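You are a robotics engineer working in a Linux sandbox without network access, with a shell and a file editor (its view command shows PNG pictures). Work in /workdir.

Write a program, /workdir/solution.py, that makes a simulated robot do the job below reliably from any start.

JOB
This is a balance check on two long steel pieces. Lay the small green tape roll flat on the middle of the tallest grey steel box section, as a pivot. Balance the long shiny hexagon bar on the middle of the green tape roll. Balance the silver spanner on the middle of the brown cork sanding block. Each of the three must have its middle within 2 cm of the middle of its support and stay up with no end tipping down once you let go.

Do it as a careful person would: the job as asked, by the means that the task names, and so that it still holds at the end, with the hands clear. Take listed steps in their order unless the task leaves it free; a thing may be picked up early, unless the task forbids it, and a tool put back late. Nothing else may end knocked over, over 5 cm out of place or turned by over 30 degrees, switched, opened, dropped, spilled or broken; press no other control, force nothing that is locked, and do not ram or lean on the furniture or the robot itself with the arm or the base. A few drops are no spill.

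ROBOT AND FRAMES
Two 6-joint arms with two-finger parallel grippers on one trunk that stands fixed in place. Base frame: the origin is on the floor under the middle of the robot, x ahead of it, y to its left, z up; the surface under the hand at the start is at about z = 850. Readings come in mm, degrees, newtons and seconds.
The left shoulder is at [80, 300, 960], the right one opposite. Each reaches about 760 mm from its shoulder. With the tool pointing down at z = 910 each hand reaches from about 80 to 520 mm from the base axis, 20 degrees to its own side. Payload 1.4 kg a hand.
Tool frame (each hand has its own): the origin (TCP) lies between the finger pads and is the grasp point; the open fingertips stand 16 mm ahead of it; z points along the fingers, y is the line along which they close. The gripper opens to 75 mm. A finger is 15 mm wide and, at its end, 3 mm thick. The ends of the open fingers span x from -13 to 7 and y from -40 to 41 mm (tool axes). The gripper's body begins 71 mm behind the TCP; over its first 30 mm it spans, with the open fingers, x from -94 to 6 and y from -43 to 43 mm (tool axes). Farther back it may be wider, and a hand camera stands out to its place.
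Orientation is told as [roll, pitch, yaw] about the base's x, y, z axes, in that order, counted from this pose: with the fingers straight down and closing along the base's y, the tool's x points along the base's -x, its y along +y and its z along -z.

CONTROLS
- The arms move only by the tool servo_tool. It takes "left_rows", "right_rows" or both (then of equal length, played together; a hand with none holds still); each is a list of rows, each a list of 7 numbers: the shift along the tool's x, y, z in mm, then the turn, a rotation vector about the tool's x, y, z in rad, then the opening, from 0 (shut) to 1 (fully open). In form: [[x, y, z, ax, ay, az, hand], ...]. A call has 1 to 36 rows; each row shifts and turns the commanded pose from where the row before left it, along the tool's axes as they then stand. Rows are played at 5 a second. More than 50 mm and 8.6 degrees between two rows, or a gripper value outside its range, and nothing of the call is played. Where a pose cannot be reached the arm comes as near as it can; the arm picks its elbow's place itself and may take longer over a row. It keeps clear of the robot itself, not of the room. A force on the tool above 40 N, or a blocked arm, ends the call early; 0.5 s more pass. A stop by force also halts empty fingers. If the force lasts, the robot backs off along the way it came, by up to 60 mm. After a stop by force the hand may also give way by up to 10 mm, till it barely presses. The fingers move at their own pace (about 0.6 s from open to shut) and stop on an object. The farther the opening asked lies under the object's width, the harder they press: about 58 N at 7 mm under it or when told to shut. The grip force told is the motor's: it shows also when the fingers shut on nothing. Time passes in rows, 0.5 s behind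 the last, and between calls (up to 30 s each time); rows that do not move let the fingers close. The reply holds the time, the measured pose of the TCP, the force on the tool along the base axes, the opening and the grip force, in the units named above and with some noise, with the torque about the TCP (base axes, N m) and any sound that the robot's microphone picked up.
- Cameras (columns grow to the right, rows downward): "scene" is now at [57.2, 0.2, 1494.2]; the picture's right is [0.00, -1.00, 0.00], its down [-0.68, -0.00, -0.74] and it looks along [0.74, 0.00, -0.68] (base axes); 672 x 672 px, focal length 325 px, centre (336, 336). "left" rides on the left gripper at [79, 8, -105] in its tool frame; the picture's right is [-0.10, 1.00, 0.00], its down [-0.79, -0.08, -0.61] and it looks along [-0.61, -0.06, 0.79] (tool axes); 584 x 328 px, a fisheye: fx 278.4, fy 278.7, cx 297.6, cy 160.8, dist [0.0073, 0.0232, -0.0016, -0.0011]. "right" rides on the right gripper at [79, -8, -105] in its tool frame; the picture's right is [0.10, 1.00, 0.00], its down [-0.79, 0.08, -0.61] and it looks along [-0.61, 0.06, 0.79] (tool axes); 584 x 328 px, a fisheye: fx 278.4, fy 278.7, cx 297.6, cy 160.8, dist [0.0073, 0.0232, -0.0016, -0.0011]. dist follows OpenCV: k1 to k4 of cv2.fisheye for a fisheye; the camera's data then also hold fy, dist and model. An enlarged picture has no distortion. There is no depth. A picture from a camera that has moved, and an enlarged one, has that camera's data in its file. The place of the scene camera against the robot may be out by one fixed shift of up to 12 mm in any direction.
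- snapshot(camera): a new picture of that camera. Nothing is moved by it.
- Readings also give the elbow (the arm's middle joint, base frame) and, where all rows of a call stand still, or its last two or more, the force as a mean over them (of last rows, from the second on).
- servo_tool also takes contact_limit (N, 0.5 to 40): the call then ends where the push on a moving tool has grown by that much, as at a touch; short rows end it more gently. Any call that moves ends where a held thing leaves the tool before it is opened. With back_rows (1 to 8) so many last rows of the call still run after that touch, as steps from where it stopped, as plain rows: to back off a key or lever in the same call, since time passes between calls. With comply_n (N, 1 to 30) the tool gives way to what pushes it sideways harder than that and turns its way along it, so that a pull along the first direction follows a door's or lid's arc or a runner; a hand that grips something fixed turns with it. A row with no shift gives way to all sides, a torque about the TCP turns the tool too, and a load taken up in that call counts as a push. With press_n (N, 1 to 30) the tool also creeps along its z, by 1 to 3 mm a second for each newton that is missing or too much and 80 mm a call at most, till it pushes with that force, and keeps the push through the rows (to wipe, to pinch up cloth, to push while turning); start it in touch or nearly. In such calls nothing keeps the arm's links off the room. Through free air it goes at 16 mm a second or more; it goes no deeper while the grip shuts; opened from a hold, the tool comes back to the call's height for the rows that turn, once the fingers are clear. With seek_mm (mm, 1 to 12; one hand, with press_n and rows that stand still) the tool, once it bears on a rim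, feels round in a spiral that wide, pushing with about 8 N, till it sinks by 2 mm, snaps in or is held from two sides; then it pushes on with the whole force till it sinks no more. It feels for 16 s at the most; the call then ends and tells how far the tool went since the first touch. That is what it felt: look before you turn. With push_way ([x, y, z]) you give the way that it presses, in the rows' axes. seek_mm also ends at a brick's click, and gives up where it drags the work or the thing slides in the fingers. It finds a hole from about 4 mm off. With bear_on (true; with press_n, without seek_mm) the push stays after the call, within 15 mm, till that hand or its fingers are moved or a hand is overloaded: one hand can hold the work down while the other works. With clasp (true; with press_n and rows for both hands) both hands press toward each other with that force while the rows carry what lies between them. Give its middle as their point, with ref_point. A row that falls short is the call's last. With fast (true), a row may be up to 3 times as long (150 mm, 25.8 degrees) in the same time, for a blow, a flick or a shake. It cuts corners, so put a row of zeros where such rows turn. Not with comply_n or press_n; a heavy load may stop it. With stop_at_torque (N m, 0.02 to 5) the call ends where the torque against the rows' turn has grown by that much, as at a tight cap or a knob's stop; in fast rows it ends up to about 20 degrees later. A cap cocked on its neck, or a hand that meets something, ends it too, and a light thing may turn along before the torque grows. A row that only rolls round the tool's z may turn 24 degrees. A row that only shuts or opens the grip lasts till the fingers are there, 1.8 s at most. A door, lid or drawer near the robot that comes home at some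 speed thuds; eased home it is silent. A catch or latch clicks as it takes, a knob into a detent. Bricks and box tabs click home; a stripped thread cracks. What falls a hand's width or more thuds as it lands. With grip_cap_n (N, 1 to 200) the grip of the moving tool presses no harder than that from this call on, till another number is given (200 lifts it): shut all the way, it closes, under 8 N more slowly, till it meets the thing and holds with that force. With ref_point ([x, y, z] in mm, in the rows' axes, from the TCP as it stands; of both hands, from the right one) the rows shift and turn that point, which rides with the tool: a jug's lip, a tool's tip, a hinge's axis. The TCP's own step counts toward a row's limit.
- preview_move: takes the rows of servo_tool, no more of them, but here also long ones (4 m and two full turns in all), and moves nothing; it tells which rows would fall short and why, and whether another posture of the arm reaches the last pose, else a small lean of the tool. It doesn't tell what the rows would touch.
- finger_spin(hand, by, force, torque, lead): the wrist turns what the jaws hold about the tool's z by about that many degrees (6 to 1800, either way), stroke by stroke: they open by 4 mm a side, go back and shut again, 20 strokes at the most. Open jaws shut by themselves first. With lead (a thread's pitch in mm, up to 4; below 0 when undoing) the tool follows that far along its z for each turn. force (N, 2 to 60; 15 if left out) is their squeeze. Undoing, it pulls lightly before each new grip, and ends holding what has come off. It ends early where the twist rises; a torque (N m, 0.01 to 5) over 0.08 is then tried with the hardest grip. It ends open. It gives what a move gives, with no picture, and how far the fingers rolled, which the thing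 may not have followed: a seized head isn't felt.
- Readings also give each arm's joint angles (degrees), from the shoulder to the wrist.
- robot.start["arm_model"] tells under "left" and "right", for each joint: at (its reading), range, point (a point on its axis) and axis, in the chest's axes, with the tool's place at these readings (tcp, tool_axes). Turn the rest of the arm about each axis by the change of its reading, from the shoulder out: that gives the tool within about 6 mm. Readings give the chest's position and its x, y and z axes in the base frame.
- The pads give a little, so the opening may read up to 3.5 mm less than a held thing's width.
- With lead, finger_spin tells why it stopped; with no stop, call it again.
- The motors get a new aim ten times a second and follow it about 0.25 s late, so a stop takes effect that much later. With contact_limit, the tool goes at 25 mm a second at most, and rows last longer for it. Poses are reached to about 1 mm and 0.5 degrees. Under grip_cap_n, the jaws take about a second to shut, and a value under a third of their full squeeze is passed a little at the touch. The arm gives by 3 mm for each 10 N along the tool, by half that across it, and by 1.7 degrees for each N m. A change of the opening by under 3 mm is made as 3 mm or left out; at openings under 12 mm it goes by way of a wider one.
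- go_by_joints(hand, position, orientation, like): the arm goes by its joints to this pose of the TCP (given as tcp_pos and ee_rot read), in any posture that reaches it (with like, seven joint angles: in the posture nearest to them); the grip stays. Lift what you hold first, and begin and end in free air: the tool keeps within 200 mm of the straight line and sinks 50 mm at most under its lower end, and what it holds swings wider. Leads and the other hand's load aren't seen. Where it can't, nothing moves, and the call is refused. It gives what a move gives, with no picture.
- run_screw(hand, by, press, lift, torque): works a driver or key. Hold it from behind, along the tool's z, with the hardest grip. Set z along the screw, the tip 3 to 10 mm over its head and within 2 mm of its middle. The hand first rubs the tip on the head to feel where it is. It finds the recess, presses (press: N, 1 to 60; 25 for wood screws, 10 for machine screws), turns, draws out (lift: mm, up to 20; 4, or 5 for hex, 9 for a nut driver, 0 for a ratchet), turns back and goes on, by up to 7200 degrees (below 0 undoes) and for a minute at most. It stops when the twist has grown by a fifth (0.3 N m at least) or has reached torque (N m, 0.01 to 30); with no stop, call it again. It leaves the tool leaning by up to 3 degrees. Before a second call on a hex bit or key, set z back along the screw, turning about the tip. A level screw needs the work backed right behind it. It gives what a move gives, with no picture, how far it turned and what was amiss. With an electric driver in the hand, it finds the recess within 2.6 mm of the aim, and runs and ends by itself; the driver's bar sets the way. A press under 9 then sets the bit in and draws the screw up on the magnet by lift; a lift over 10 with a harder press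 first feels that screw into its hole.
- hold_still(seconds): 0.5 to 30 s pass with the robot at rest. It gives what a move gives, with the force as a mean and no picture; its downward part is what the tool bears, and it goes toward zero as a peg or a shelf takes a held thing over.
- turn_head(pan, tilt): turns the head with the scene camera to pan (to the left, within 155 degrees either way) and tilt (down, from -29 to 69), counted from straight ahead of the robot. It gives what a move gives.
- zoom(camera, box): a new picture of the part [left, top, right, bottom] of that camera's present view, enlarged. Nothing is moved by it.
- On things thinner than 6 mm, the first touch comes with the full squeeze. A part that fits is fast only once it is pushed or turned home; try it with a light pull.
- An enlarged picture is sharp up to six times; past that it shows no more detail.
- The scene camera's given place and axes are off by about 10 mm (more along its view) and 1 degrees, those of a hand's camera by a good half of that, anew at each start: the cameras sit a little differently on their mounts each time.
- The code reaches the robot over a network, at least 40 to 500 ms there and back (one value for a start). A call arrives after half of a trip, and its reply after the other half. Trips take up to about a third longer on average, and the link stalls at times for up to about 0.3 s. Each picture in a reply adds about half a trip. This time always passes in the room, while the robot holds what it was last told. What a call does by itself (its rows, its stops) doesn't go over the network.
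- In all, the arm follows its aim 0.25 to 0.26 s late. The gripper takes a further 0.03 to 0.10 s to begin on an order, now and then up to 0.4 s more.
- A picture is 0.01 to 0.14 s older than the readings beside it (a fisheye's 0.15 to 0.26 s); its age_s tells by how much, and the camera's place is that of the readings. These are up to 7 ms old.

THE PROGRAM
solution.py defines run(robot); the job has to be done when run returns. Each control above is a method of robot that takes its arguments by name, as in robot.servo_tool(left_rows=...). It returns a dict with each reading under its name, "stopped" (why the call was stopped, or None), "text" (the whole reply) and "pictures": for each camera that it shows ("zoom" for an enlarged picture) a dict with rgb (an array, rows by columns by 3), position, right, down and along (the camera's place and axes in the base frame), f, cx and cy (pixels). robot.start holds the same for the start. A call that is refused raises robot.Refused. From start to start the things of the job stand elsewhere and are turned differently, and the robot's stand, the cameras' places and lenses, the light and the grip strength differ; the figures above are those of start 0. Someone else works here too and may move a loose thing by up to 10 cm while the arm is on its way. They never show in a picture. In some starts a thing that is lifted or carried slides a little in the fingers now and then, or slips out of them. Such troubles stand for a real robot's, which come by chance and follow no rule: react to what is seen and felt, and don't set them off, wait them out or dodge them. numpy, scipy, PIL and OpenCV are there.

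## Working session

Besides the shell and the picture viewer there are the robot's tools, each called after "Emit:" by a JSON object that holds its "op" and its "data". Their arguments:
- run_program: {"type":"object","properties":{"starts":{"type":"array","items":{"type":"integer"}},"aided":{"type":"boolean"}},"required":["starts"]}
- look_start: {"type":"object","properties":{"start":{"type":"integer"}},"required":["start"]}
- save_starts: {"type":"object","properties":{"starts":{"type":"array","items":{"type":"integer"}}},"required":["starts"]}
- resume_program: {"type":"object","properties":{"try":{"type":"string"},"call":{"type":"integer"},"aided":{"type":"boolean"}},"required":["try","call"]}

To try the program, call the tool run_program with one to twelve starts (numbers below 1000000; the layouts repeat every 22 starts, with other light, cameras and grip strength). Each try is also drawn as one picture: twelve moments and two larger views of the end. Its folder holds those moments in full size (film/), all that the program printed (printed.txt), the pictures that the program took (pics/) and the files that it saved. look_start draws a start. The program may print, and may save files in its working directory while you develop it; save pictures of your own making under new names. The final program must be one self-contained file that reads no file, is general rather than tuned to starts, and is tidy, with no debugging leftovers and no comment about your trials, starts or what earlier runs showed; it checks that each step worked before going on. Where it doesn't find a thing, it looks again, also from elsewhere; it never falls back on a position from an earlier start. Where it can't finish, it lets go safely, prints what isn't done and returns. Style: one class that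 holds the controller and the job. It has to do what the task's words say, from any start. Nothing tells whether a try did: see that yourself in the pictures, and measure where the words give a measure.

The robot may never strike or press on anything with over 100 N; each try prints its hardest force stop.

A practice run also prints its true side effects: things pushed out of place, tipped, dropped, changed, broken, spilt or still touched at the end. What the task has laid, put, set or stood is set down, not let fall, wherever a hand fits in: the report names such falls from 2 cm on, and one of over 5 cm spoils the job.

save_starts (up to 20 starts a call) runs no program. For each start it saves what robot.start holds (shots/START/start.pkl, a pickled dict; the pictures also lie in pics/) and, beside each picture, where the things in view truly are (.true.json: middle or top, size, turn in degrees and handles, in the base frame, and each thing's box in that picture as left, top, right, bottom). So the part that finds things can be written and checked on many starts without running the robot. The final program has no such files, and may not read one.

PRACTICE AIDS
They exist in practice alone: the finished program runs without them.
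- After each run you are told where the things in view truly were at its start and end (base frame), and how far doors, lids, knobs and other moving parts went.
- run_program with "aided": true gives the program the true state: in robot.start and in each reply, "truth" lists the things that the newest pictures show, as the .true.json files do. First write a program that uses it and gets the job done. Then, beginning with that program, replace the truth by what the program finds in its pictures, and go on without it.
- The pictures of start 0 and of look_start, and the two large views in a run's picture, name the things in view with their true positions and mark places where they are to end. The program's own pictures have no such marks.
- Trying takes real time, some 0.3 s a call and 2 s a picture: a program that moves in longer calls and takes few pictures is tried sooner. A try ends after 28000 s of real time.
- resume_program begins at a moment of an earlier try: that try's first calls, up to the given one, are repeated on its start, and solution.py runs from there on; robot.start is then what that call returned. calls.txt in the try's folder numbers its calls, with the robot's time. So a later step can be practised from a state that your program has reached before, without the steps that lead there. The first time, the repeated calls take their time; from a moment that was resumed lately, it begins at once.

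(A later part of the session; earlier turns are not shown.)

View /workdir/view/a.png

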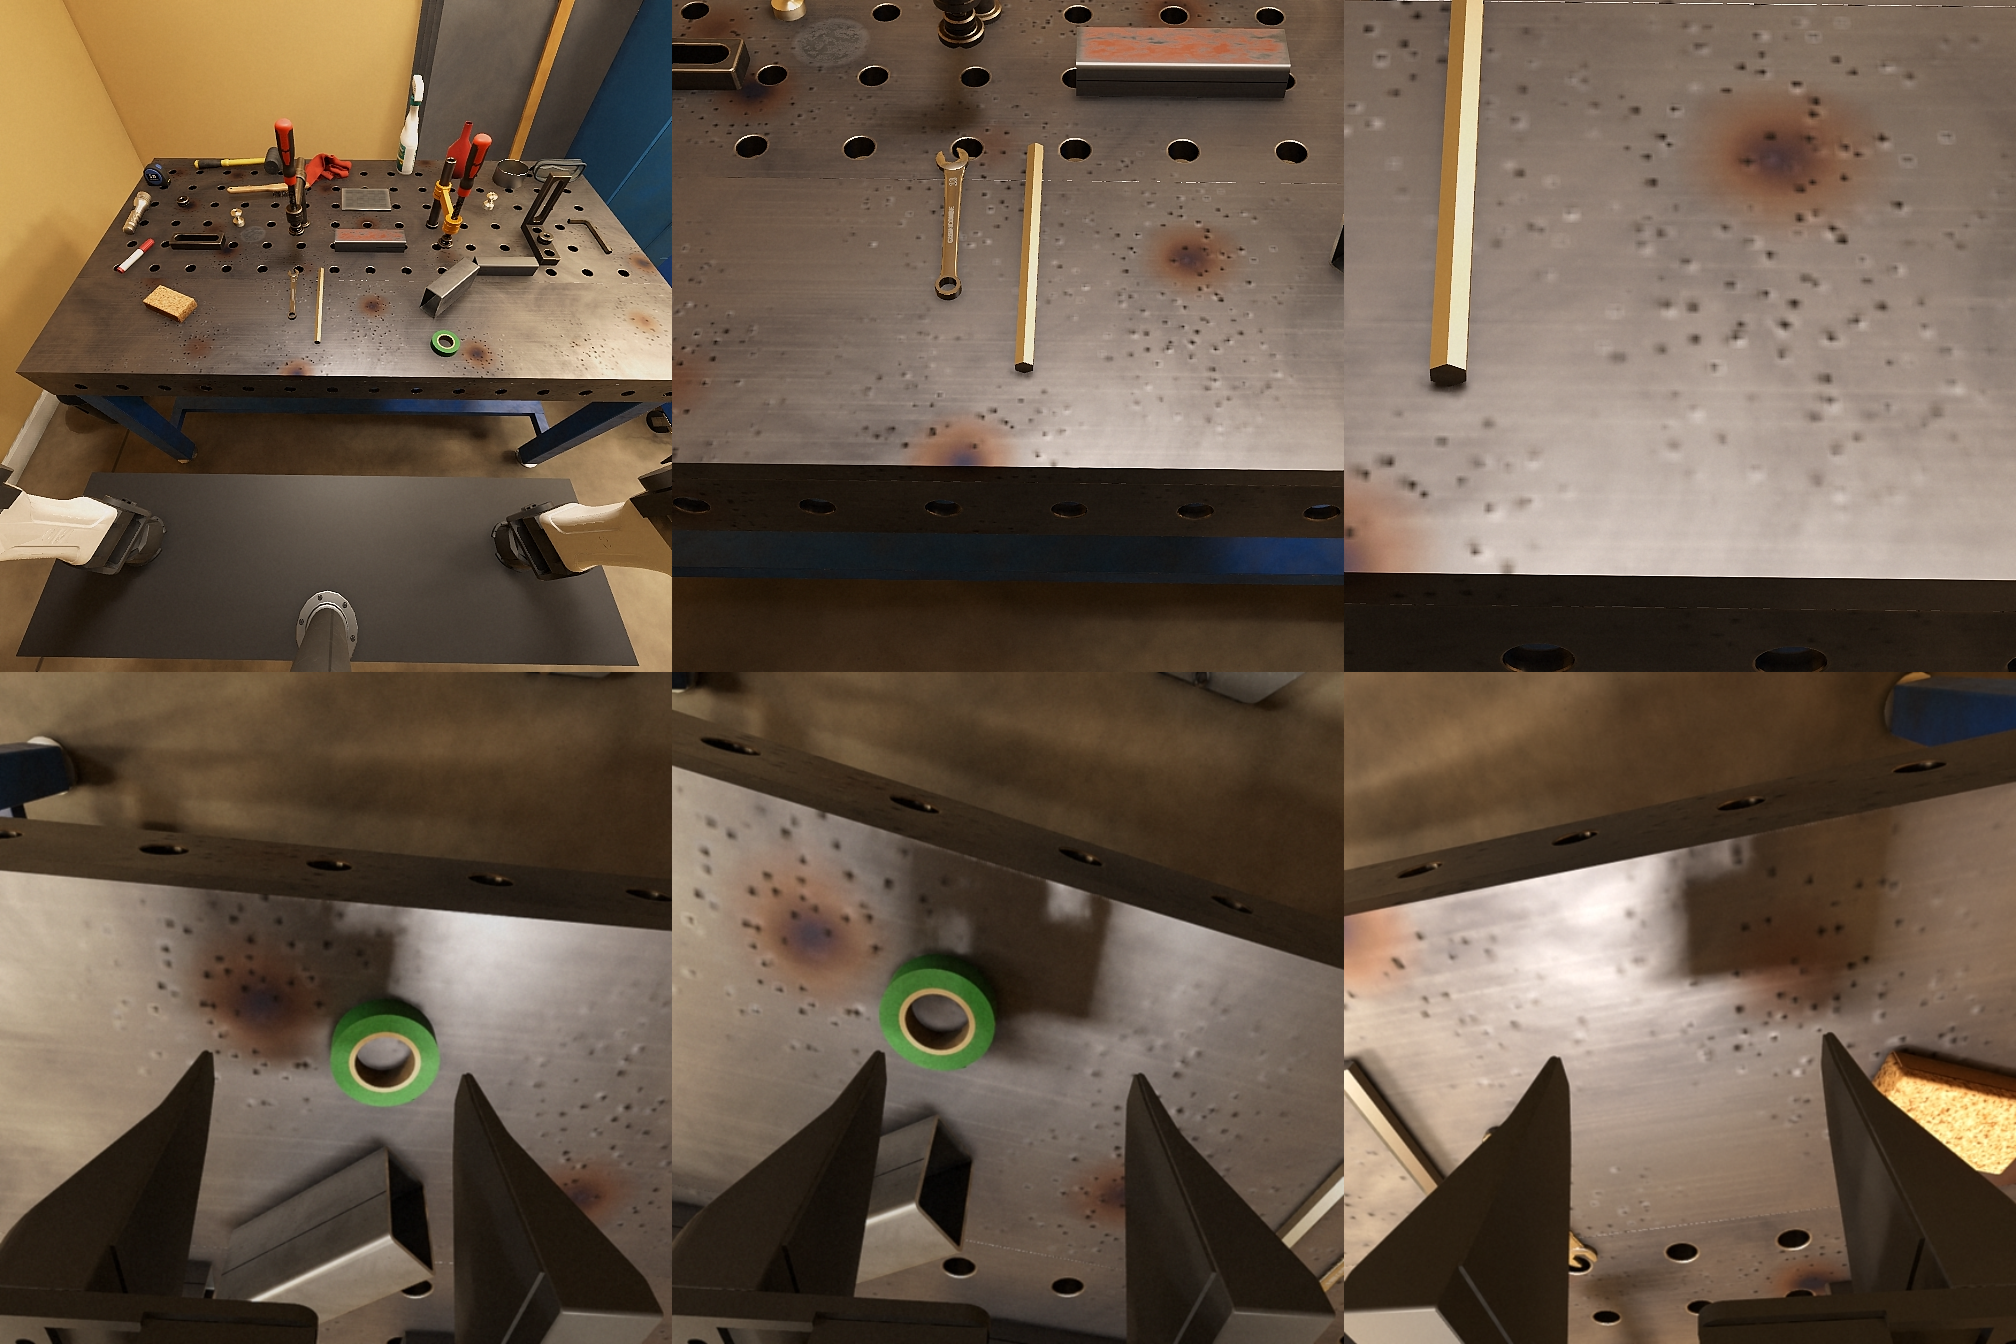

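```bash
cd /workdir && cat > kin.py <<'E'
import numpy as np, pickle, json
def frame(az,tilt):
    a,t=np.broadcast_arrays(np.radians(az),np.radians(tilt))
    z=np.stack([np.cos(a)*np.sin(t),np.sin(a)*np.sin(t),-np.cos(t)],-1)
    y=np.stack([-np.sin(a),np.cos(a),0*a],-1)
    return np.stack([np.cross(y,z),y,z],-1)
def geom(start,h):
    m=start['arm_model'][h]; P=np.array(m['point'])+start['chest position']; A=np.array(m['axis']); T=np.array(m['tool_axes'])
    tcp=np.array(m['tcp'])+start['chest position']
    w6=P[6]+A[6]*((P[5]-P[6])@A[6])
    g=dict(base=np.array([P[0,0],P[0,1],P[1,2]]),off=np.linalg.norm((P[1]-P[0])[:2]),l1=np.linalg.norm(P[3]-P[1]),l2=np.linalg.norm(P[4]-P[3]),l3=np.linalg.norm(w6-P[4]),w=T@(w6-tcp))
    u,v=P[3]-P[1],P[4]-P[3]
    g['bend']=m['at'][3]-np.degrees(np.arccos(u@v/g['l1']/g['l2']))
    return g
def ik(g,p,R):
    w=p+R@g['w']-g['base']; r=np.hypot(w[...,0],w[...,1]); e=w*[1,1,0]/r[...,None]
    z=R[...,2]; zr=(z*e).sum(-1); psi=np.arctan2(zr,z[...,2])%(2*np.pi)
    side=np.degrees(np.arccos(np.clip(np.hypot(zr,z[...,2]),0,1)))
    a6=-np.cos(psi)[...,None]*e+np.sin(psi)[...,None]*[0,0,1]
    roll=np.degrees(np.arccos(np.clip(-(R[...,0]*a6).sum(-1),-1,1)))
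    a=r-g['off']-g['l3']*np.sin(psi); b=w[...,2]-g['l3']*np.cos(psi); D=np.hypot(a,b)
    el=np.arccos(np.clip((D*D-g['l1']**2-g['l2']**2)/(2*g['l1']*g['l2']),-1,1))
    q2=np.degrees(np.arctan2(a,b)-np.arctan2(g['l2']*np.sin(el),g['l1']+g['l2']*np.cos(el)))
    q4=np.degrees(el)+g['bend']; q5=np.degrees(psi)-q2-q4
    return dict(q2=q2,q4=q4,q5=q5,side=side,roll=roll,slack=g['l1']+g['l2']-D)
def margin(g,p,R):
    q=ik(g,p,R)
    return np.minimum.reduce([q['slack'],88-np.abs(q['q5']),88-q['side'],118-q['roll'],170-q['q4']])
def truth(s):
    T={}
    for c in ['scene','left','right']:
        for t in json.load(open(f'/workdir/shots/{s}/pics/000_{c}.true.json'))['things']: T.setdefault(t['name'],t)
    return T
if __name__=='__main__':
    from scipy.spatial.transform import Rotation as Rot
    for s in (0,1,3,13):
        st=pickle.load(open(f'shots/{s}/start.pkl','rb'))
        for h in ('left','right'): print({k:np.round(v,1).tolist() for k,v in geom(st,h).items()})
    log=pickle.load(open('runs/003_start0/log.pkl','rb')); st=log[0][1]
    for tag,rep in log[::5]:
        if 'left_tcp_pos' in rep:
            h='right';R=Rot.from_euler('xyz',rep[h+'_ee_rot'],degrees=True).as_matrix()@np.diag([-1,1,-1])
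            print({k:round(float(v),1) for k,v in ik(geom(st,h),np.array(rep[h+'_tcp_pos']),R).items()},rep[h+'_joint angles'])
    az=np.arange(-110,111,5.)
    for s in range(22):
        T=truth(s); out=[]
        for n,z,azs in (('insulating tape',869,az),('tall box section',965,az),('tall box section',985,az),('hexagon bar',869,np.array([0.])),('spanner',869,np.array([0.])),('sanding block',915,az)):
            o=[]
            for h in ('left','right'):
                g=geom(st,h); p=np.array([*T[n]['centre'][:2],z])
                ok=[t for t in range(0,70,1) if (margin(g,p,frame(azs,t))>2).any()]
                o.append('%2d'%ok[0] if ok else '--')
            out.append(n[:6]+str(z)+' '+'/'.join(o))
        print(s,' | '.join(out))
E
python3 kin.py
```

```text
{'base': [60.1, 300.0, 960.0], 'off': 20.0, 'l1': 263.9, 'l2': 252.2, 'l3': 74.0, 'w': [-44.1, -0.0, -166.3], 'bend': 13.8}
{'base': [60.1, -300.0, 960.0], 'off': 20.0, 'l1': 263.9, 'l2': 252.2, 'l3': 73.9, 'w': [-44.0, 0.0, -166.3], 'bend': 13.8}
{'base': [60.1, 300.1, 960.0], 'off': 20.0, 'l1': 263.9, 'l2': 252.2, 'l3': 74.0, 'w': [-44.0, 0.0, -166.3], 'bend': 13.8}
{'base': [60.1, -299.9, 960.0], 'off': 20.0, 'l1': 264.0, 'l2': 252.2, 'l3': 73.9, 'w': [-44.0, 0.1, -166.4], 'bend': 13.7}
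{'base': [60.0, 300.0, 959.9], 'off': 20.0, 'l1': 263.9, 'l2': 252.3, 'l3': 74.0, 'w': [-44.0, 0.0, -166.3], 'bend': 13.8}
{'base': [60.0, -300.0, 959.9], 'off': 20.0, 'l1': 264.0, 'l2': 252.2, 'l3': 74.0, 'w': [-43.9, 0.0, -166.3], 'bend': 13.8}
{'base': [59.9, 300.0, 960.0], 'off': 20.0, 'l1': 264.0, 'l2': 252.2, 'l3': 73.9, 'w': [-44.0, 0.0, -166.4], 'bend': 13.7}
{'base': [59.9, -300.0, 960.0], 'off': 20.0, 'l1': 264.0, 'l2': 252.3, 'l3': 74.0, 'w': [-44.0, 0.0, -166.3], 'bend': 13.8}
{'q2': 26.8, 'q4': 93.4, 'q5': 60.0, 'side': 0.3, 'roll': 0.3, 'slack': 119.7} [-0.3, 26.9, 0.0, 93.4, 60.0, 89.7, -0.3]
{'q2': -5.1, 'q4': 101.5, 'q5': 83.6, 'side': 0.1, 'roll': 0.2, 'slack': 143.8} [-69.9, -5.1, 0.0, 101.4, 83.6, 89.9, 0.2]
{'q2': 18.9, 'q4': 72.6, 'q5': 87.6, 'side': 0.3, 'roll': 4.2, 'slack': 66.6} [0.0, 19.0, 0.0, 72.6, 87.6, 89.7, 4.2]
{'q2': 26.1, 'q4': 68.3, 'q5': 87.7, 'side': 0.1, 'roll': 2.7, 'slack': 57.4} [2.5, 26.2, 0.0, 68.2, 87.7, 89.9, 2.7]
{'q2': -5.9, 'q4': 101.0, 'q5': 84.7, 'side': 0.4, 'roll': 0.9, 'slack': 142.5} [-69.3, -5.9, 0.0, 101.0, 84.7, 90.4, 1.0]
0 insula869 51/ 0 | tall b965 --/26 | tall b985 --/29 | hexago869 28/39 | spanne869 28/62 | sandin915 15/--
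1 insula869 27/ 0 | tall b965 --/10 | tall b985 --/13 | hexago869 52/25 | spanne869 15/42 | sandin915  0/53
2 insula869 36/ 0 | tall b965 --/12 | tall b985 --/14 | hexago869 46/30 | spanne869  0/-- | sandin915  0/64
3 insula869 58/ 0 | tall b965 --/29 | tall b985 --/31 | hexago869 --/39 | spanne869 24/ 0 | sandin915  0/28
4 insula869 42/ 0 | tall b965 --/14 | tall b985 --/17 | hexago869 40/ 8 | spanne869 22/45 | sandin915  0/--
5 insula869  0/ 0 | tall b965 42/ 0 | tall b985 44/10 | hexago869  0/22 | spanne869  0/-- | sandin915 16/--
6 insula869 51/ 0 | tall b965 54/24 | tall b985 56/27 | hexago869  0/24 | spanne869 12/20 | sandin915  0/32
7 insula869 52/ 0 | tall b965 --/20 | tall b985 --/23 | hexago869 44/19 | spanne869  5/46 | sandin915 22/--
8 insula869 43/ 0 | tall b965 --/14 | tall b985 --/17 | hexago869 31/24 | spanne869 35/-- | sandin915 24/--
9 insula869 34/ 0 | tall b965 42/ 0 | tall b985 45/13 | hexago869 15/24 | spanne869  0/62 | sandin915  0/--
10 insula869 54/18 | tall b965 --/32 | tall b985 --/34 | hexago869 40/13 | spanne869 31/-- | sandin915  0/68
11 insula869  0/ 0 | tall b965 51/21 | tall b985 53/24 | hexago869  0/48 | spanne869  0/-- | sandin915 14/--
12 insula869 18/ 0 | tall b965 47/36 | tall b985 49/38 | hexago869 14/34 | spanne869  0/54 | sandin915  0/--
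13 insula869 60/ 0 | tall b965 --/19 | tall b985 --/22 | hexago869  3/16 | spanne869  0/-- | sandin915  0/--
14 insula869 44/ 0 | tall b965 --/13 | tall b985 --/15 | hexago869 --/11 | spanne869 26/ 3 | sandin915 22/52
15 insula869  0/ 0 | tall b965 31/49 | tall b985 34/51 | hexago869  0/57 | spanne869  0/-- | sandin915  0/--
16 insula869 31/ 0 | tall b965 --/46 | tall b985 --/47 | hexago869 22/17 | spanne869  0/58 | sandin915  0/--
17 insula869 --/ 0 | tall b965 46/ 0 | tall b985 48/ 0 | hexago869 29/24 | spanne869 21/43 | sandin915  0/37
18 insula869  0/ 0 | tall b965 55/31 | tall b985 57/33 | hexago869  1/37 | spanne869  0/-- | sandin915  0/--
19 insula869  0/37 | tall b965 39/46 | tall b985 41/48 | hexago869 20/-- | spanne869  9/-- | sandin915 25/--
20 insula869 28/ 0 | tall b965 54/18 | tall b985 56/21 | hexago869  5/ 0 | spanne869  0/66 | sandin915  0/--
21 insula869 32/ 0 | tall b965 68/24 | tall b985 --/26 | hexago869 16/14 | spanne869  0/57 | sandin915  0/--
```

```bash
cd /workdir && cat > explore_base.py <<'E'
import numpy as np, pickle, time
from scipy.spatial.transform import Rotation as Rot
R0=np.diag([-1.,1,-1])
E
sed -n '2,27p' kin.py >> explore_base.py && cat >> explore_base.py <<'E'
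class X:
    def __init__(s,robot):
        s.r=robot; s.last=robot.start; s.log=[]; s.T={}; s.grip={'left':1.,'right':1.}
        s.g={h:geom(robot.start,h) for h in s.grip}
        s.note(robot.start,'start')
    def note(s,rep,tag):
        if 'left_tcp_pos' in rep: s.last=rep
        s.log.append((tag,rep,{k:v for k,v in s.last.items() if k not in('pictures','truth')}))
        for t in (rep.get('truth') or []): s.T[t['name']]=t
        return rep
    def pose(s,h):
        return np.array(s.last[h+'_tcp_pos']),Rot.from_euler('xyz',s.last[h+'_ee_rot'],degrees=True).as_matrix()@R0
    def rows(s,h,p,R,grip,step=40,turn=7):
        p0,Ra=s.pose(h); rv=Rot.from_matrix(Ra.T@R).as_rotvec(); b=s.g[h]['base']
        def cyl(p): return np.array([np.hypot(*(p-b)[:2]),np.arctan2(p[1]-b[1],p[0]-b[0]),p[2]])
        c0,c1=cyl(p0),cyl(p); L=np.linalg.norm((c1-c0)*[1,max(c0[0],c1[0]),1])
        n=int(max(1,np.ceil(L/step),np.ceil(np.degrees(np.linalg.norm(rv))/turn)))
        out=[]; pp,Rp=p0,Ra
        for i in range(1,n+1):
            c=c0+(c1-c0)*i/n; q=np.array([b[0]+c[0]*np.cos(c[1]),b[1]+c[0]*np.sin(c[1]),c[2]])
            if L<120: q=p0+(p-p0)*i/n
            Ri=Ra@Rot.from_rotvec(rv*i/n).as_matrix()
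            out.append([*(Rp.T@(q-pp)),*(rv/n),grip]); pp,Rp=q,Ri
        return [[float(v) for v in r] for r in out]
    def move(s,h,p,R,grip=None,tag='move',step=40,**k):
        p=np.array(p,float)
        if grip is not None: s.grip[h]=grip
        rep=s.note(s.r.servo_tool(**{h+'_rows':s.rows(h,p,R,s.grip[h],step=step)},**k),tag)
        q,Q=s.pose(h)
        print(tag,h[0],'t',rep['time'],'at',q,'err',np.round(q-p,1),np.round(np.degrees(Rot.from_matrix(Q@R.T).as_rotvec()),1),rep['stopped'],'F',rep[h+'_contact_force'],'T',rep[h+'_wrist_torque'],'o',rep[h+'_opening'],rep[h+'_grasp_force'],'m %.0f'%margin(s.g[h],p,R), [k for k in rep if 'reach' in k or 'sound' in k or 'heard' in k])
        return rep
    def jaw(s,h,g,**k):
        s.grip[h]=g
        rep=s.note(s.r.servo_tool(**{h+'_rows':[[0,0,0,0,0,0,g]]*3},**k),'jaw')
        print('jaw',h[0],'t',rep['time'],s.pose(h)[0],'F',rep[h+'_contact_force'],'T',rep[h+'_wrist_torque'],'o',rep[h+'_opening'],rep[h+'_grasp_force'],rep['stopped'])
    def snap(s,c,tag): return s.note(s.r.snapshot(camera=c),tag)
    def zoomat(s,p,tag,k=3):
        c=s.sc; d=np.array(p)-c['position']; u=c['cx']+c['f']*d@c['right']/(d@c['along']); v=c['cy']+c['f']*d@c['down']/(d@c['along'])
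        w=336/k; u=np.clip(u,w,672-w); v=np.clip(v,w,672-w)
        return s.note(s.r.zoom(camera='scene',box=[int(u-w),int(v-w),int(u+w),int(v+w)]),tag)
    def polar(s,h,az,r,z):
        b=s.g[h]['base']; return np.array([b[0]+r*np.cos(np.radians(az)),b[1]+r*np.sin(np.radians(az)),z])
    def azim(s,h,p):
        b=s.g[h]['base']; return np.degrees(np.arctan2(p[1]-b[1],p[0]-b[0]))
    def park(s,h):
        sg=1 if h=='left' else -1
        s.move(h,s.polar(h,sg*70,240,1010),frame(sg*70,10),tag='park')
    def tr(s,*names):
        for n in names: print('   TRUE',{k:v for k,v in s.T[n].items() if k in('name','centre','yaw','tilt','foot_top_z','size')})
E
cat explore_base.py > solution.py && cat >> solution.py <<'E'
def run(robot):
    try: job(X(robot))
    finally: pass
def job(x):
  robot=x.r
  try:
    for h,sg in (('left',1),('right',-1)):
        p,R=x.pose(h)
        x.move(h,[p[0],p[1],990],frame(0,5))
        x.park(h)
    for pan in (-35,35):
        x.note(robot.turn_head(pan=pan,tilt=40),'head'); x.sc=x.snap('scene','stereo')['pictures']['scene']
        for y in (-250,250): x.zoomat([600,y,900],'stereo',2.5)
    x.note(robot.turn_head(pan=0,tilt=50),'head'); x.sc=x.snap('scene','scene')['pictures']['scene']
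    for y in (-350,0,350): x.zoomat([550,y,860],'survey',2.7)
    for h,sg in (('left',1),('right',-1)):
        for az,r,z,yaw,tilt in ((0,380,1000,0,15),(-25,400,1000,10,20),(-20,400,1000,-70,15),(-20,380,1000,-25,40)):
            x.move(h,x.polar(h,sg*az,r,z),frame(sg*yaw,tilt),tag='cal'); x.snap(h,'cal')
        x.park(h)
    h='left'
    x.move(h,[470,230,1000],frame(0,20)); x.move(h,[470,230,900],frame(0,0))
    for t in (0,15,30,40,45):
        x.move(h,[470,230,880],frame(0,t),tag='above'); x.move(h,[470,230,880],frame(0,t),tag='again')
        x.move(h,[470,230,860],frame(0,t),tag='touch%d'%t,step=2,contact_limit=6)
        r=x.note(robot.hold_still(seconds=0.6),'hold'); print(r['left_tcp_pos'],r['left_contact_force'],r['left_wrist_torque'])
        if t==45: print(x.log[-2][1]['text'])
    x.move(h,[420,230,1000],frame(0,30))
    x.move(h,[380,100,1030],frame(-90,40)); x.zoomat([380,130,1050],'side',4)
    x.move(h,[420,230,1000],frame(0,30)); x.park(h)
    for n,sup,h,tilt,top,op in (('insulating tape','tall box section','right',32,930,1),('hexagon bar','insulating tape','right',40,949,.5),('spanner','sanding block','left',31,880,.5)):
        c=np.array(x.T[n]['centre']); az=x.azim(h,c) if 'tape' in n else x.T[n]['yaw']
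        R=frame(az,tilt); t=np.radians(tilt)
        tip=np.array([2,0,11.]); p=c-R@tip; p[2]=850+16*np.cos(t)+7*np.sin(t)+1
        hov=p-R[:,2]*70
        hi=hov.copy(); hi[2]=1010
        x.move(h,hi,R,op,tag='hi'); x.move(h,hov,R,tag='hover'); x.snap(h,'hover '+n); x.zoomat(c,'hover '+n)
        x.move(h,p-R[:,2]*20,R,tag='near'); x.snap(h,'near '+n)
        x.move(h,p,R,tag='down',step=4,contact_limit=10)
        x.jaw(h,0,grip_cap_n=25 if 'tape' in n else 200); x.snap(h,'grip '+n); x.tr(n)
        x.move(h,p-R[:,2]*40,R,tag='lift',step=15); x.snap(h,'lift '+n); x.tr(n)
        d=np.array(x.T[sup]['centre']); az=x.azim(h,d); R2=frame(az,tilt)
        q=d-R2@tip; q[2]=p[2]+top-850
        x.move(h,[*(p-R[:,2]*70)[:2],1000],R,tag='up',step=25)
        x.move(h,q+[0,0,30]-R2[:,2]*20,R2,tag='over',step=25); x.snap(h,'over '+n); x.zoomat(q,'over '+n); x.tr(n,sup)
        x.move(h,q+[0,0,8],R2,tag='low',step=15)
        x.move(h,q-[0,0,6],R2,tag='set',step=2,contact_limit=6); x.snap(h,'set '+n); x.zoomat(q,'set '+n); x.tr(n,sup)
        x.jaw(h,op); x.snap(h,'open '+n); x.tr(n,sup)
        x.move(h,q+[0,0,25],R2,tag='off',step=12)
        x.move(h,q+[0,0,25]-R2[:,2]*60,R2,tag='off')
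        x.park(h); x.zoomat(q,'done '+n); x.tr(n,sup)
  finally:
    pickle.dump(x.log,open('log.pkl','wb'))
E
```

```text
(no output)
```

Emit:
{"op": "run_program", "data": {"starts": [0], "aided": true}}

```text
start 0: the program crashed; ended at 2 s after 1 calls; force stops 0; side effects: none; picture: runs/004_start0/film.png
truly, at the start (base frame, mm): insulating tape middle [452.0, -259.0, 859.0], turned 129.0 degrees; tall box section middle [599.0, -287.0, 890.0], turned -47.0 degrees; spanner middle [609.0, 107.0, 854.0], turned 4.0 degrees; sanding block middle [559.0, 407.0, 865.0], turned -115.0 degrees; hexagon bar middle [572.0, 36.0, 858.0], turned 0.0 degrees; square tube middle [700.0, -460.0, 870.0], turned -90.0 degrees; yellow arm clamp pad middle [749.0, -300.0, 912.0], slid to 0.0 (shut -20.0, open 48.0); yellow arm clamp screw middle [743.0, -300.0, 1097.0], turned to 0.0 degrees (shut -1800.0, open 4320.0); black tube clamp pad middle [746.0, 100.0, 951.0], slid to 0.0 (shut -10.0, open 48.0); black tube clamp head middle [744.0, 100.0, 995.0], turned to 0.0 degrees (shut -170.0, open 170.0); scale stop middle [800.0, 400.0, 862.0], turned -90.0 degrees; marker pen middle [740.0, 560.0, 859.0], turned -20.0 degrees; yellow arm clamp arm middle [824.0, -300.0, 969.0], slid to -0.0 (shut -88.0, open 64.0)
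truly, at the end (base frame, mm): insulating tape middle [452.0, -259.0, 859.0], turned 129.0 degrees; tall box section middle [599.0, -287.0, 890.0], turned -47.0 degrees; spanner middle [609.0, 107.0, 854.0], turned 4.0 degrees; sanding block middle [559.0, 407.0, 865.0], turned -115.0 degrees; hexagon bar middle [572.0, 36.0, 858.0], turned 0.0 degrees; square tube middle [700.0, -460.0, 870.0], turned -90.0 degrees; yellow arm clamp pad middle [749.0, -300.0, 912.0], slid to 0.0 (shut -20.0, open 48.0); black tube clamp head middle [744.0, 100.0, 995.0], turned to 0.0 degrees (shut -170.0, open 170.0); black tube clamp pad middle [746.0, 100.0, 951.0], slid to 0.0 (shut -10.0, open 48.0); yellow arm clamp screw middle [743.0, -300.0, 1097.0], turned to 0.0 degrees (shut -1800.0, open 4320.0); black tube clamp screw middle [739.0, 100.0, 1127.0], turned to 0.0 degrees (shut -900.0, open 4320.0); scale stop middle [800.0, 400.0, 862.0], turned -90.0 degrees; yellow arm clamp arm middle [824.0, -300.0, 969.0], slid to -0.0 (shut -88.0, open 64.0)
truly, parts that move: yellow arm clamp pad slides from -20 (shut) to 48 (open) mm: 0 at the start, 0 to 0 on the way, 0 at the end; yellow arm clamp screw turns from -1800 (shut) to 4320 (open) degrees: 0 at the start, 0 to 0 on the way, 0 at the end; black tube clamp pad slides from -10 (shut) to 48 (open) mm: 0 at the start, 0 to 0 on the way, 0 at the end; black tube clamp head turns from -170 (shut) to 170 (open) degrees: 0 at the start, 0 to 0 on the way, 0 at the end; yellow arm clamp arm slides from -88 (shut) to 64 (open) mm: -0 at the start, -0 to -0 on the way, -0 at the end; black tube clamp screw turns from -900 (shut) to 4320 (open) degrees: 0 at the start, 0 to 0 on the way, 0 at the end
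Traceback (most recent call last):
  File "solution.py", line 80, in run
    try: job(X(robot))
         ~~~^^^^^^^^^^
  File "solution.py", line 87, in job
    x.move(h,[p[0],p[1],990],frame(0,5))
    ~~~~~~^^^^^^^^^^^^^^^^^^^^^^^^^^^^^^
  File "solution.py", line 59, in move
    print(tag,h[0],'t',rep['time'],'at',q,'err',np.round(q-p,1),np.round(np.degrees(Rot.from_matrix(Q@R.T).as_rotvec()),1),rep['stopped'],'F',rep[h+'_contact_force'],'T',rep[h+'_wrist_torque'],'o',rep[h+'_opening'],rep[h+'_grasp_force'],'m %.0f'%margin(s.g[h],p,R), [k for k in rep if 'reach' in k or 'sound' in k or 'heard' in k])
                                                                                                                                                                                                                                             ~~~~~~~~^~~~~~~~~~~~~~~~~~~
TypeError: must be real number, not NoneType
```

```bash
cd /workdir && python3 - <<'E'
for f in ('explore_base.py','solution.py'):
    s=open(f).read()
    s=s.replace("    q=ik(g,p,R)\nclass X","    q=ik(g,p,R)\n    return np.minimum.reduce([q['slack'],88-np.abs(q['q5']),88-q['side'],118-q['roll'],170-q['q4']])\nclass X")
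    open(f,'w').write(s)
E
grep -n -A3 "def margin" solution.py
```

```text
28:def margin(g,p,R):
29-    q=ik(g,p,R)
30-    return np.minimum.reduce([q['slack'],88-np.abs(q['q5']),88-q['side'],118-q['roll'],170-q['q4']])
31-class X:
```

Emit:
{"op": "run_program", "data": {"starts": [0], "aided": true}}

```text
start 0: the program ran to its end; ended at 236 s after 137 calls; force stops 0; side effects: none; picture: runs/005_start0/film.png
truly, at the start (base frame, mm): insulating tape middle [452.0, -259.0, 859.0], turned 129.0 degrees; tall box section middle [599.0, -287.0, 890.0], turned -47.0 degrees; spanner middle [609.0, 107.0, 854.0], turned 4.0 degrees; sanding block middle [559.0, 407.0, 865.0], turned -115.0 degrees; hexagon bar middle [572.0, 36.0, 858.0], turned 0.0 degrees; square tube middle [700.0, -460.0, 870.0], turned -90.0 degrees; yellow arm clamp pad middle [749.0, -300.0, 912.0], slid to 0.0 (shut -20.0, open 48.0); yellow arm clamp screw middle [743.0, -300.0, 1097.0], turned to 0.0 degrees (shut -1800.0, open 4320.0); black tube clamp pad middle [746.0, 100.0, 951.0], slid to 0.0 (shut -10.0, open 48.0); black tube clamp head middle [744.0, 100.0, 995.0], turned to 0.0 degrees (shut -170.0, open 170.0); scale stop middle [800.0, 400.0, 862.0], turned -90.0 degrees; marker pen middle [740.0, 560.0, 859.0], turned -20.0 degrees; yellow arm clamp arm middle [824.0, -300.0, 969.0], slid to -0.0 (shut -88.0, open 64.0)
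truly, at the end (base frame, mm): insulating tape middle [601.0, -284.0, 939.0], turned 126.0 degrees; tall box section middle [599.0, -287.0, 890.0], turned -47.0 degrees; spanner middle [608.0, 107.0, 854.0], turned 4.0 degrees; sanding block middle [559.0, 407.0, 865.0], turned -115.0 degrees; hexagon bar middle [572.0, 40.0, 857.0], turned 0.0 degrees
truly, parts that move: yellow arm clamp pad slides from -20 (shut) to 48 (open) mm: 0 at the start, 0 to 0 on the way, 0 at the end; yellow arm clamp screw turns from -1800 (shut) to 4320 (open) degrees: 0 at the start, 0 to 0 on the way, 0 at the end; black tube clamp pad slides from -10 (shut) to 48 (open) mm: 0 at the start, 0 to 0 on the way, 0 at the end; black tube clamp head turns from -170 (shut) to 170 (open) degrees: 0 at the start, 0 to 0 on the way, 0 at the end; yellow arm clamp arm slides from -88 (shut) to 64 (open) mm: -0 at the start, -0 to -0 on the way, -0 at the end; black tube clamp screw turns from -900 (shut) to 4320 (open) degrees: 0 at the start, 0 to 0 on the way, 0 at the end; black tube clamp arm slides from -106 (shut) to 64 (open) mm: 0 at the start, 0 to 0 on the way, 0 at the end; locking bolt head turns from 0 (shut) to 360 (open) degrees: 0 at the start, 0 to 0 on the way, 0 at the end
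w': 4.0, 'tilt': 1, 'foot_top_z': [848.0, 859.0]}
up l t 215.5 at [566.8 104.8 999.2] err [-2.3  0.6 -0.8] [-0.5 -0.9  0. ] None F [-3.0, 1.5, 0.2] T [-0.01, -0.08, 0.0] o 0.0 43.7 m -7 ['left hand out of reach, approached as far as the arm can']
over l t 219.1 at [540.5 401.7 935.6] err [-4.6 -2.3 -9.9] [0.5 1.7 0.4] None F [7.9, 0.7, 1.2] T [0.0, 0.07, 0.05] o 0.0 44.1 m 45 []
   TRUE {'name': 'spanner', 'centre': [608.0, 107.0, 854.0], 'size': [174.0, 30.0, 9.0], 'yaw': 4.0, 'tilt': 1, 'foot_top_z': [848.0, 859.0]}
   TRUE {'name': 'sanding block', 'centre': [559.0, 407.0, 865.0], 'size': [110.0, 62.0, 30.0], 'yaw': -115.0, 'tilt': 0, 'foot_top_z': [850.0, 880.0]}
low l t 222.2 at [556.3 406.6 919.2] err [ 1.2  0.4 12.9] [ 0.  -1.2 -0.1] None F [-2.3, -1.7, 1.1] T [-0.01, 0.1, 0.03] o 0.0 44.6 m 52 []
set l t 224.9 at [557.  407.3 901.9] err [1.9 1.1 9.6] [-0.1 -0.4 -0. ] stopped in row 9 (left hand): the force on the tool changed by as much as was asked; the commanded pose now lies on the row's line, as far along as the tool got F [-5.5, -0.4, -2.8] T [0.01, -0.07, 0.03] o 0.0 44.1 m 55 []
   TRUE {'name': 'spanner', 'centre': [608.0, 107.0, 854.0], 'size': [174.0, 30.0, 9.0], 'yaw': 4.0, 'tilt': 1, 'foot_top_z': [848.0, 859.0]}
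   TRUE {'name': 'sanding block', 'centre': [559.0, 407.0, 865.0], 'size': [110.0, 62.0, 30.0], 'yaw': -115.0, 'tilt': 0, 'foot_top_z': [850.0, 880.0]}
jaw l t 228.1 [556.8 407.9 903.9] F [-2.8, -1.9, -1.2] T [0.02, -0.04, 0.04] o 38.0 0.0 None
   TRUE {'name': 'spanner', 'centre': [608.0, 107.0, 854.0], 'size': [174.0, 30.0, 9.0], 'yaw': 4.0, 'tilt': 1, 'foot_top_z': [848.0, 859.0]}
   TRUE {'name': 'sanding block', 'centre': [559.0, 407.0, 865.0], 'size': [110.0, 62.0, 30.0], 'yaw': -115.0, 'tilt': 0, 'foot_top_z': [850.0, 880.0]}
off l t 230.1 at [555.2 406.6 918.9] err [ 0.1  0.4 -4.4] [-0.3  0.8 -0.3] None F [-3.1, -0.8, -2.2] T [0.01, -0.08, 0.0] o 38.0 0.0 m 49 []
off l t 231.7 at [528.6 400.1 980. ] err [3.7 0.4 5.3] [ 0.2 -1.1 -0.2] None F [2.4, 0.8, 0.0] T [0.04, -0.1, -0.03] o 38.0 0.0 m 41 []
park l t 235.4 at [ 142.7  527.1 1014.6] err [0.5 1.6 4.6] [0.2 0.2 0. ] None F [2.7, 2.1, 0.3] T [0.06, -0.08, 0.03] o 38.0 0.0 m 15 []
   TRUE {'name': 'spanner', 'centre': [608.0, 107.0, 854.0], 'size': [174.0, 30.0, 9.0], 'yaw': 4.0, 'tilt': 1, 'foot_top_z': [848.0, 859.0]}
   TRUE {'name': 'sanding block', 'centre': [559.0, 407.0, 865.0], 'size': [110.0, 62.0, 30.0], 'yaw': -115.0, 'tilt': 0, 'foot_top_z': [850.0, 880.0]}
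```

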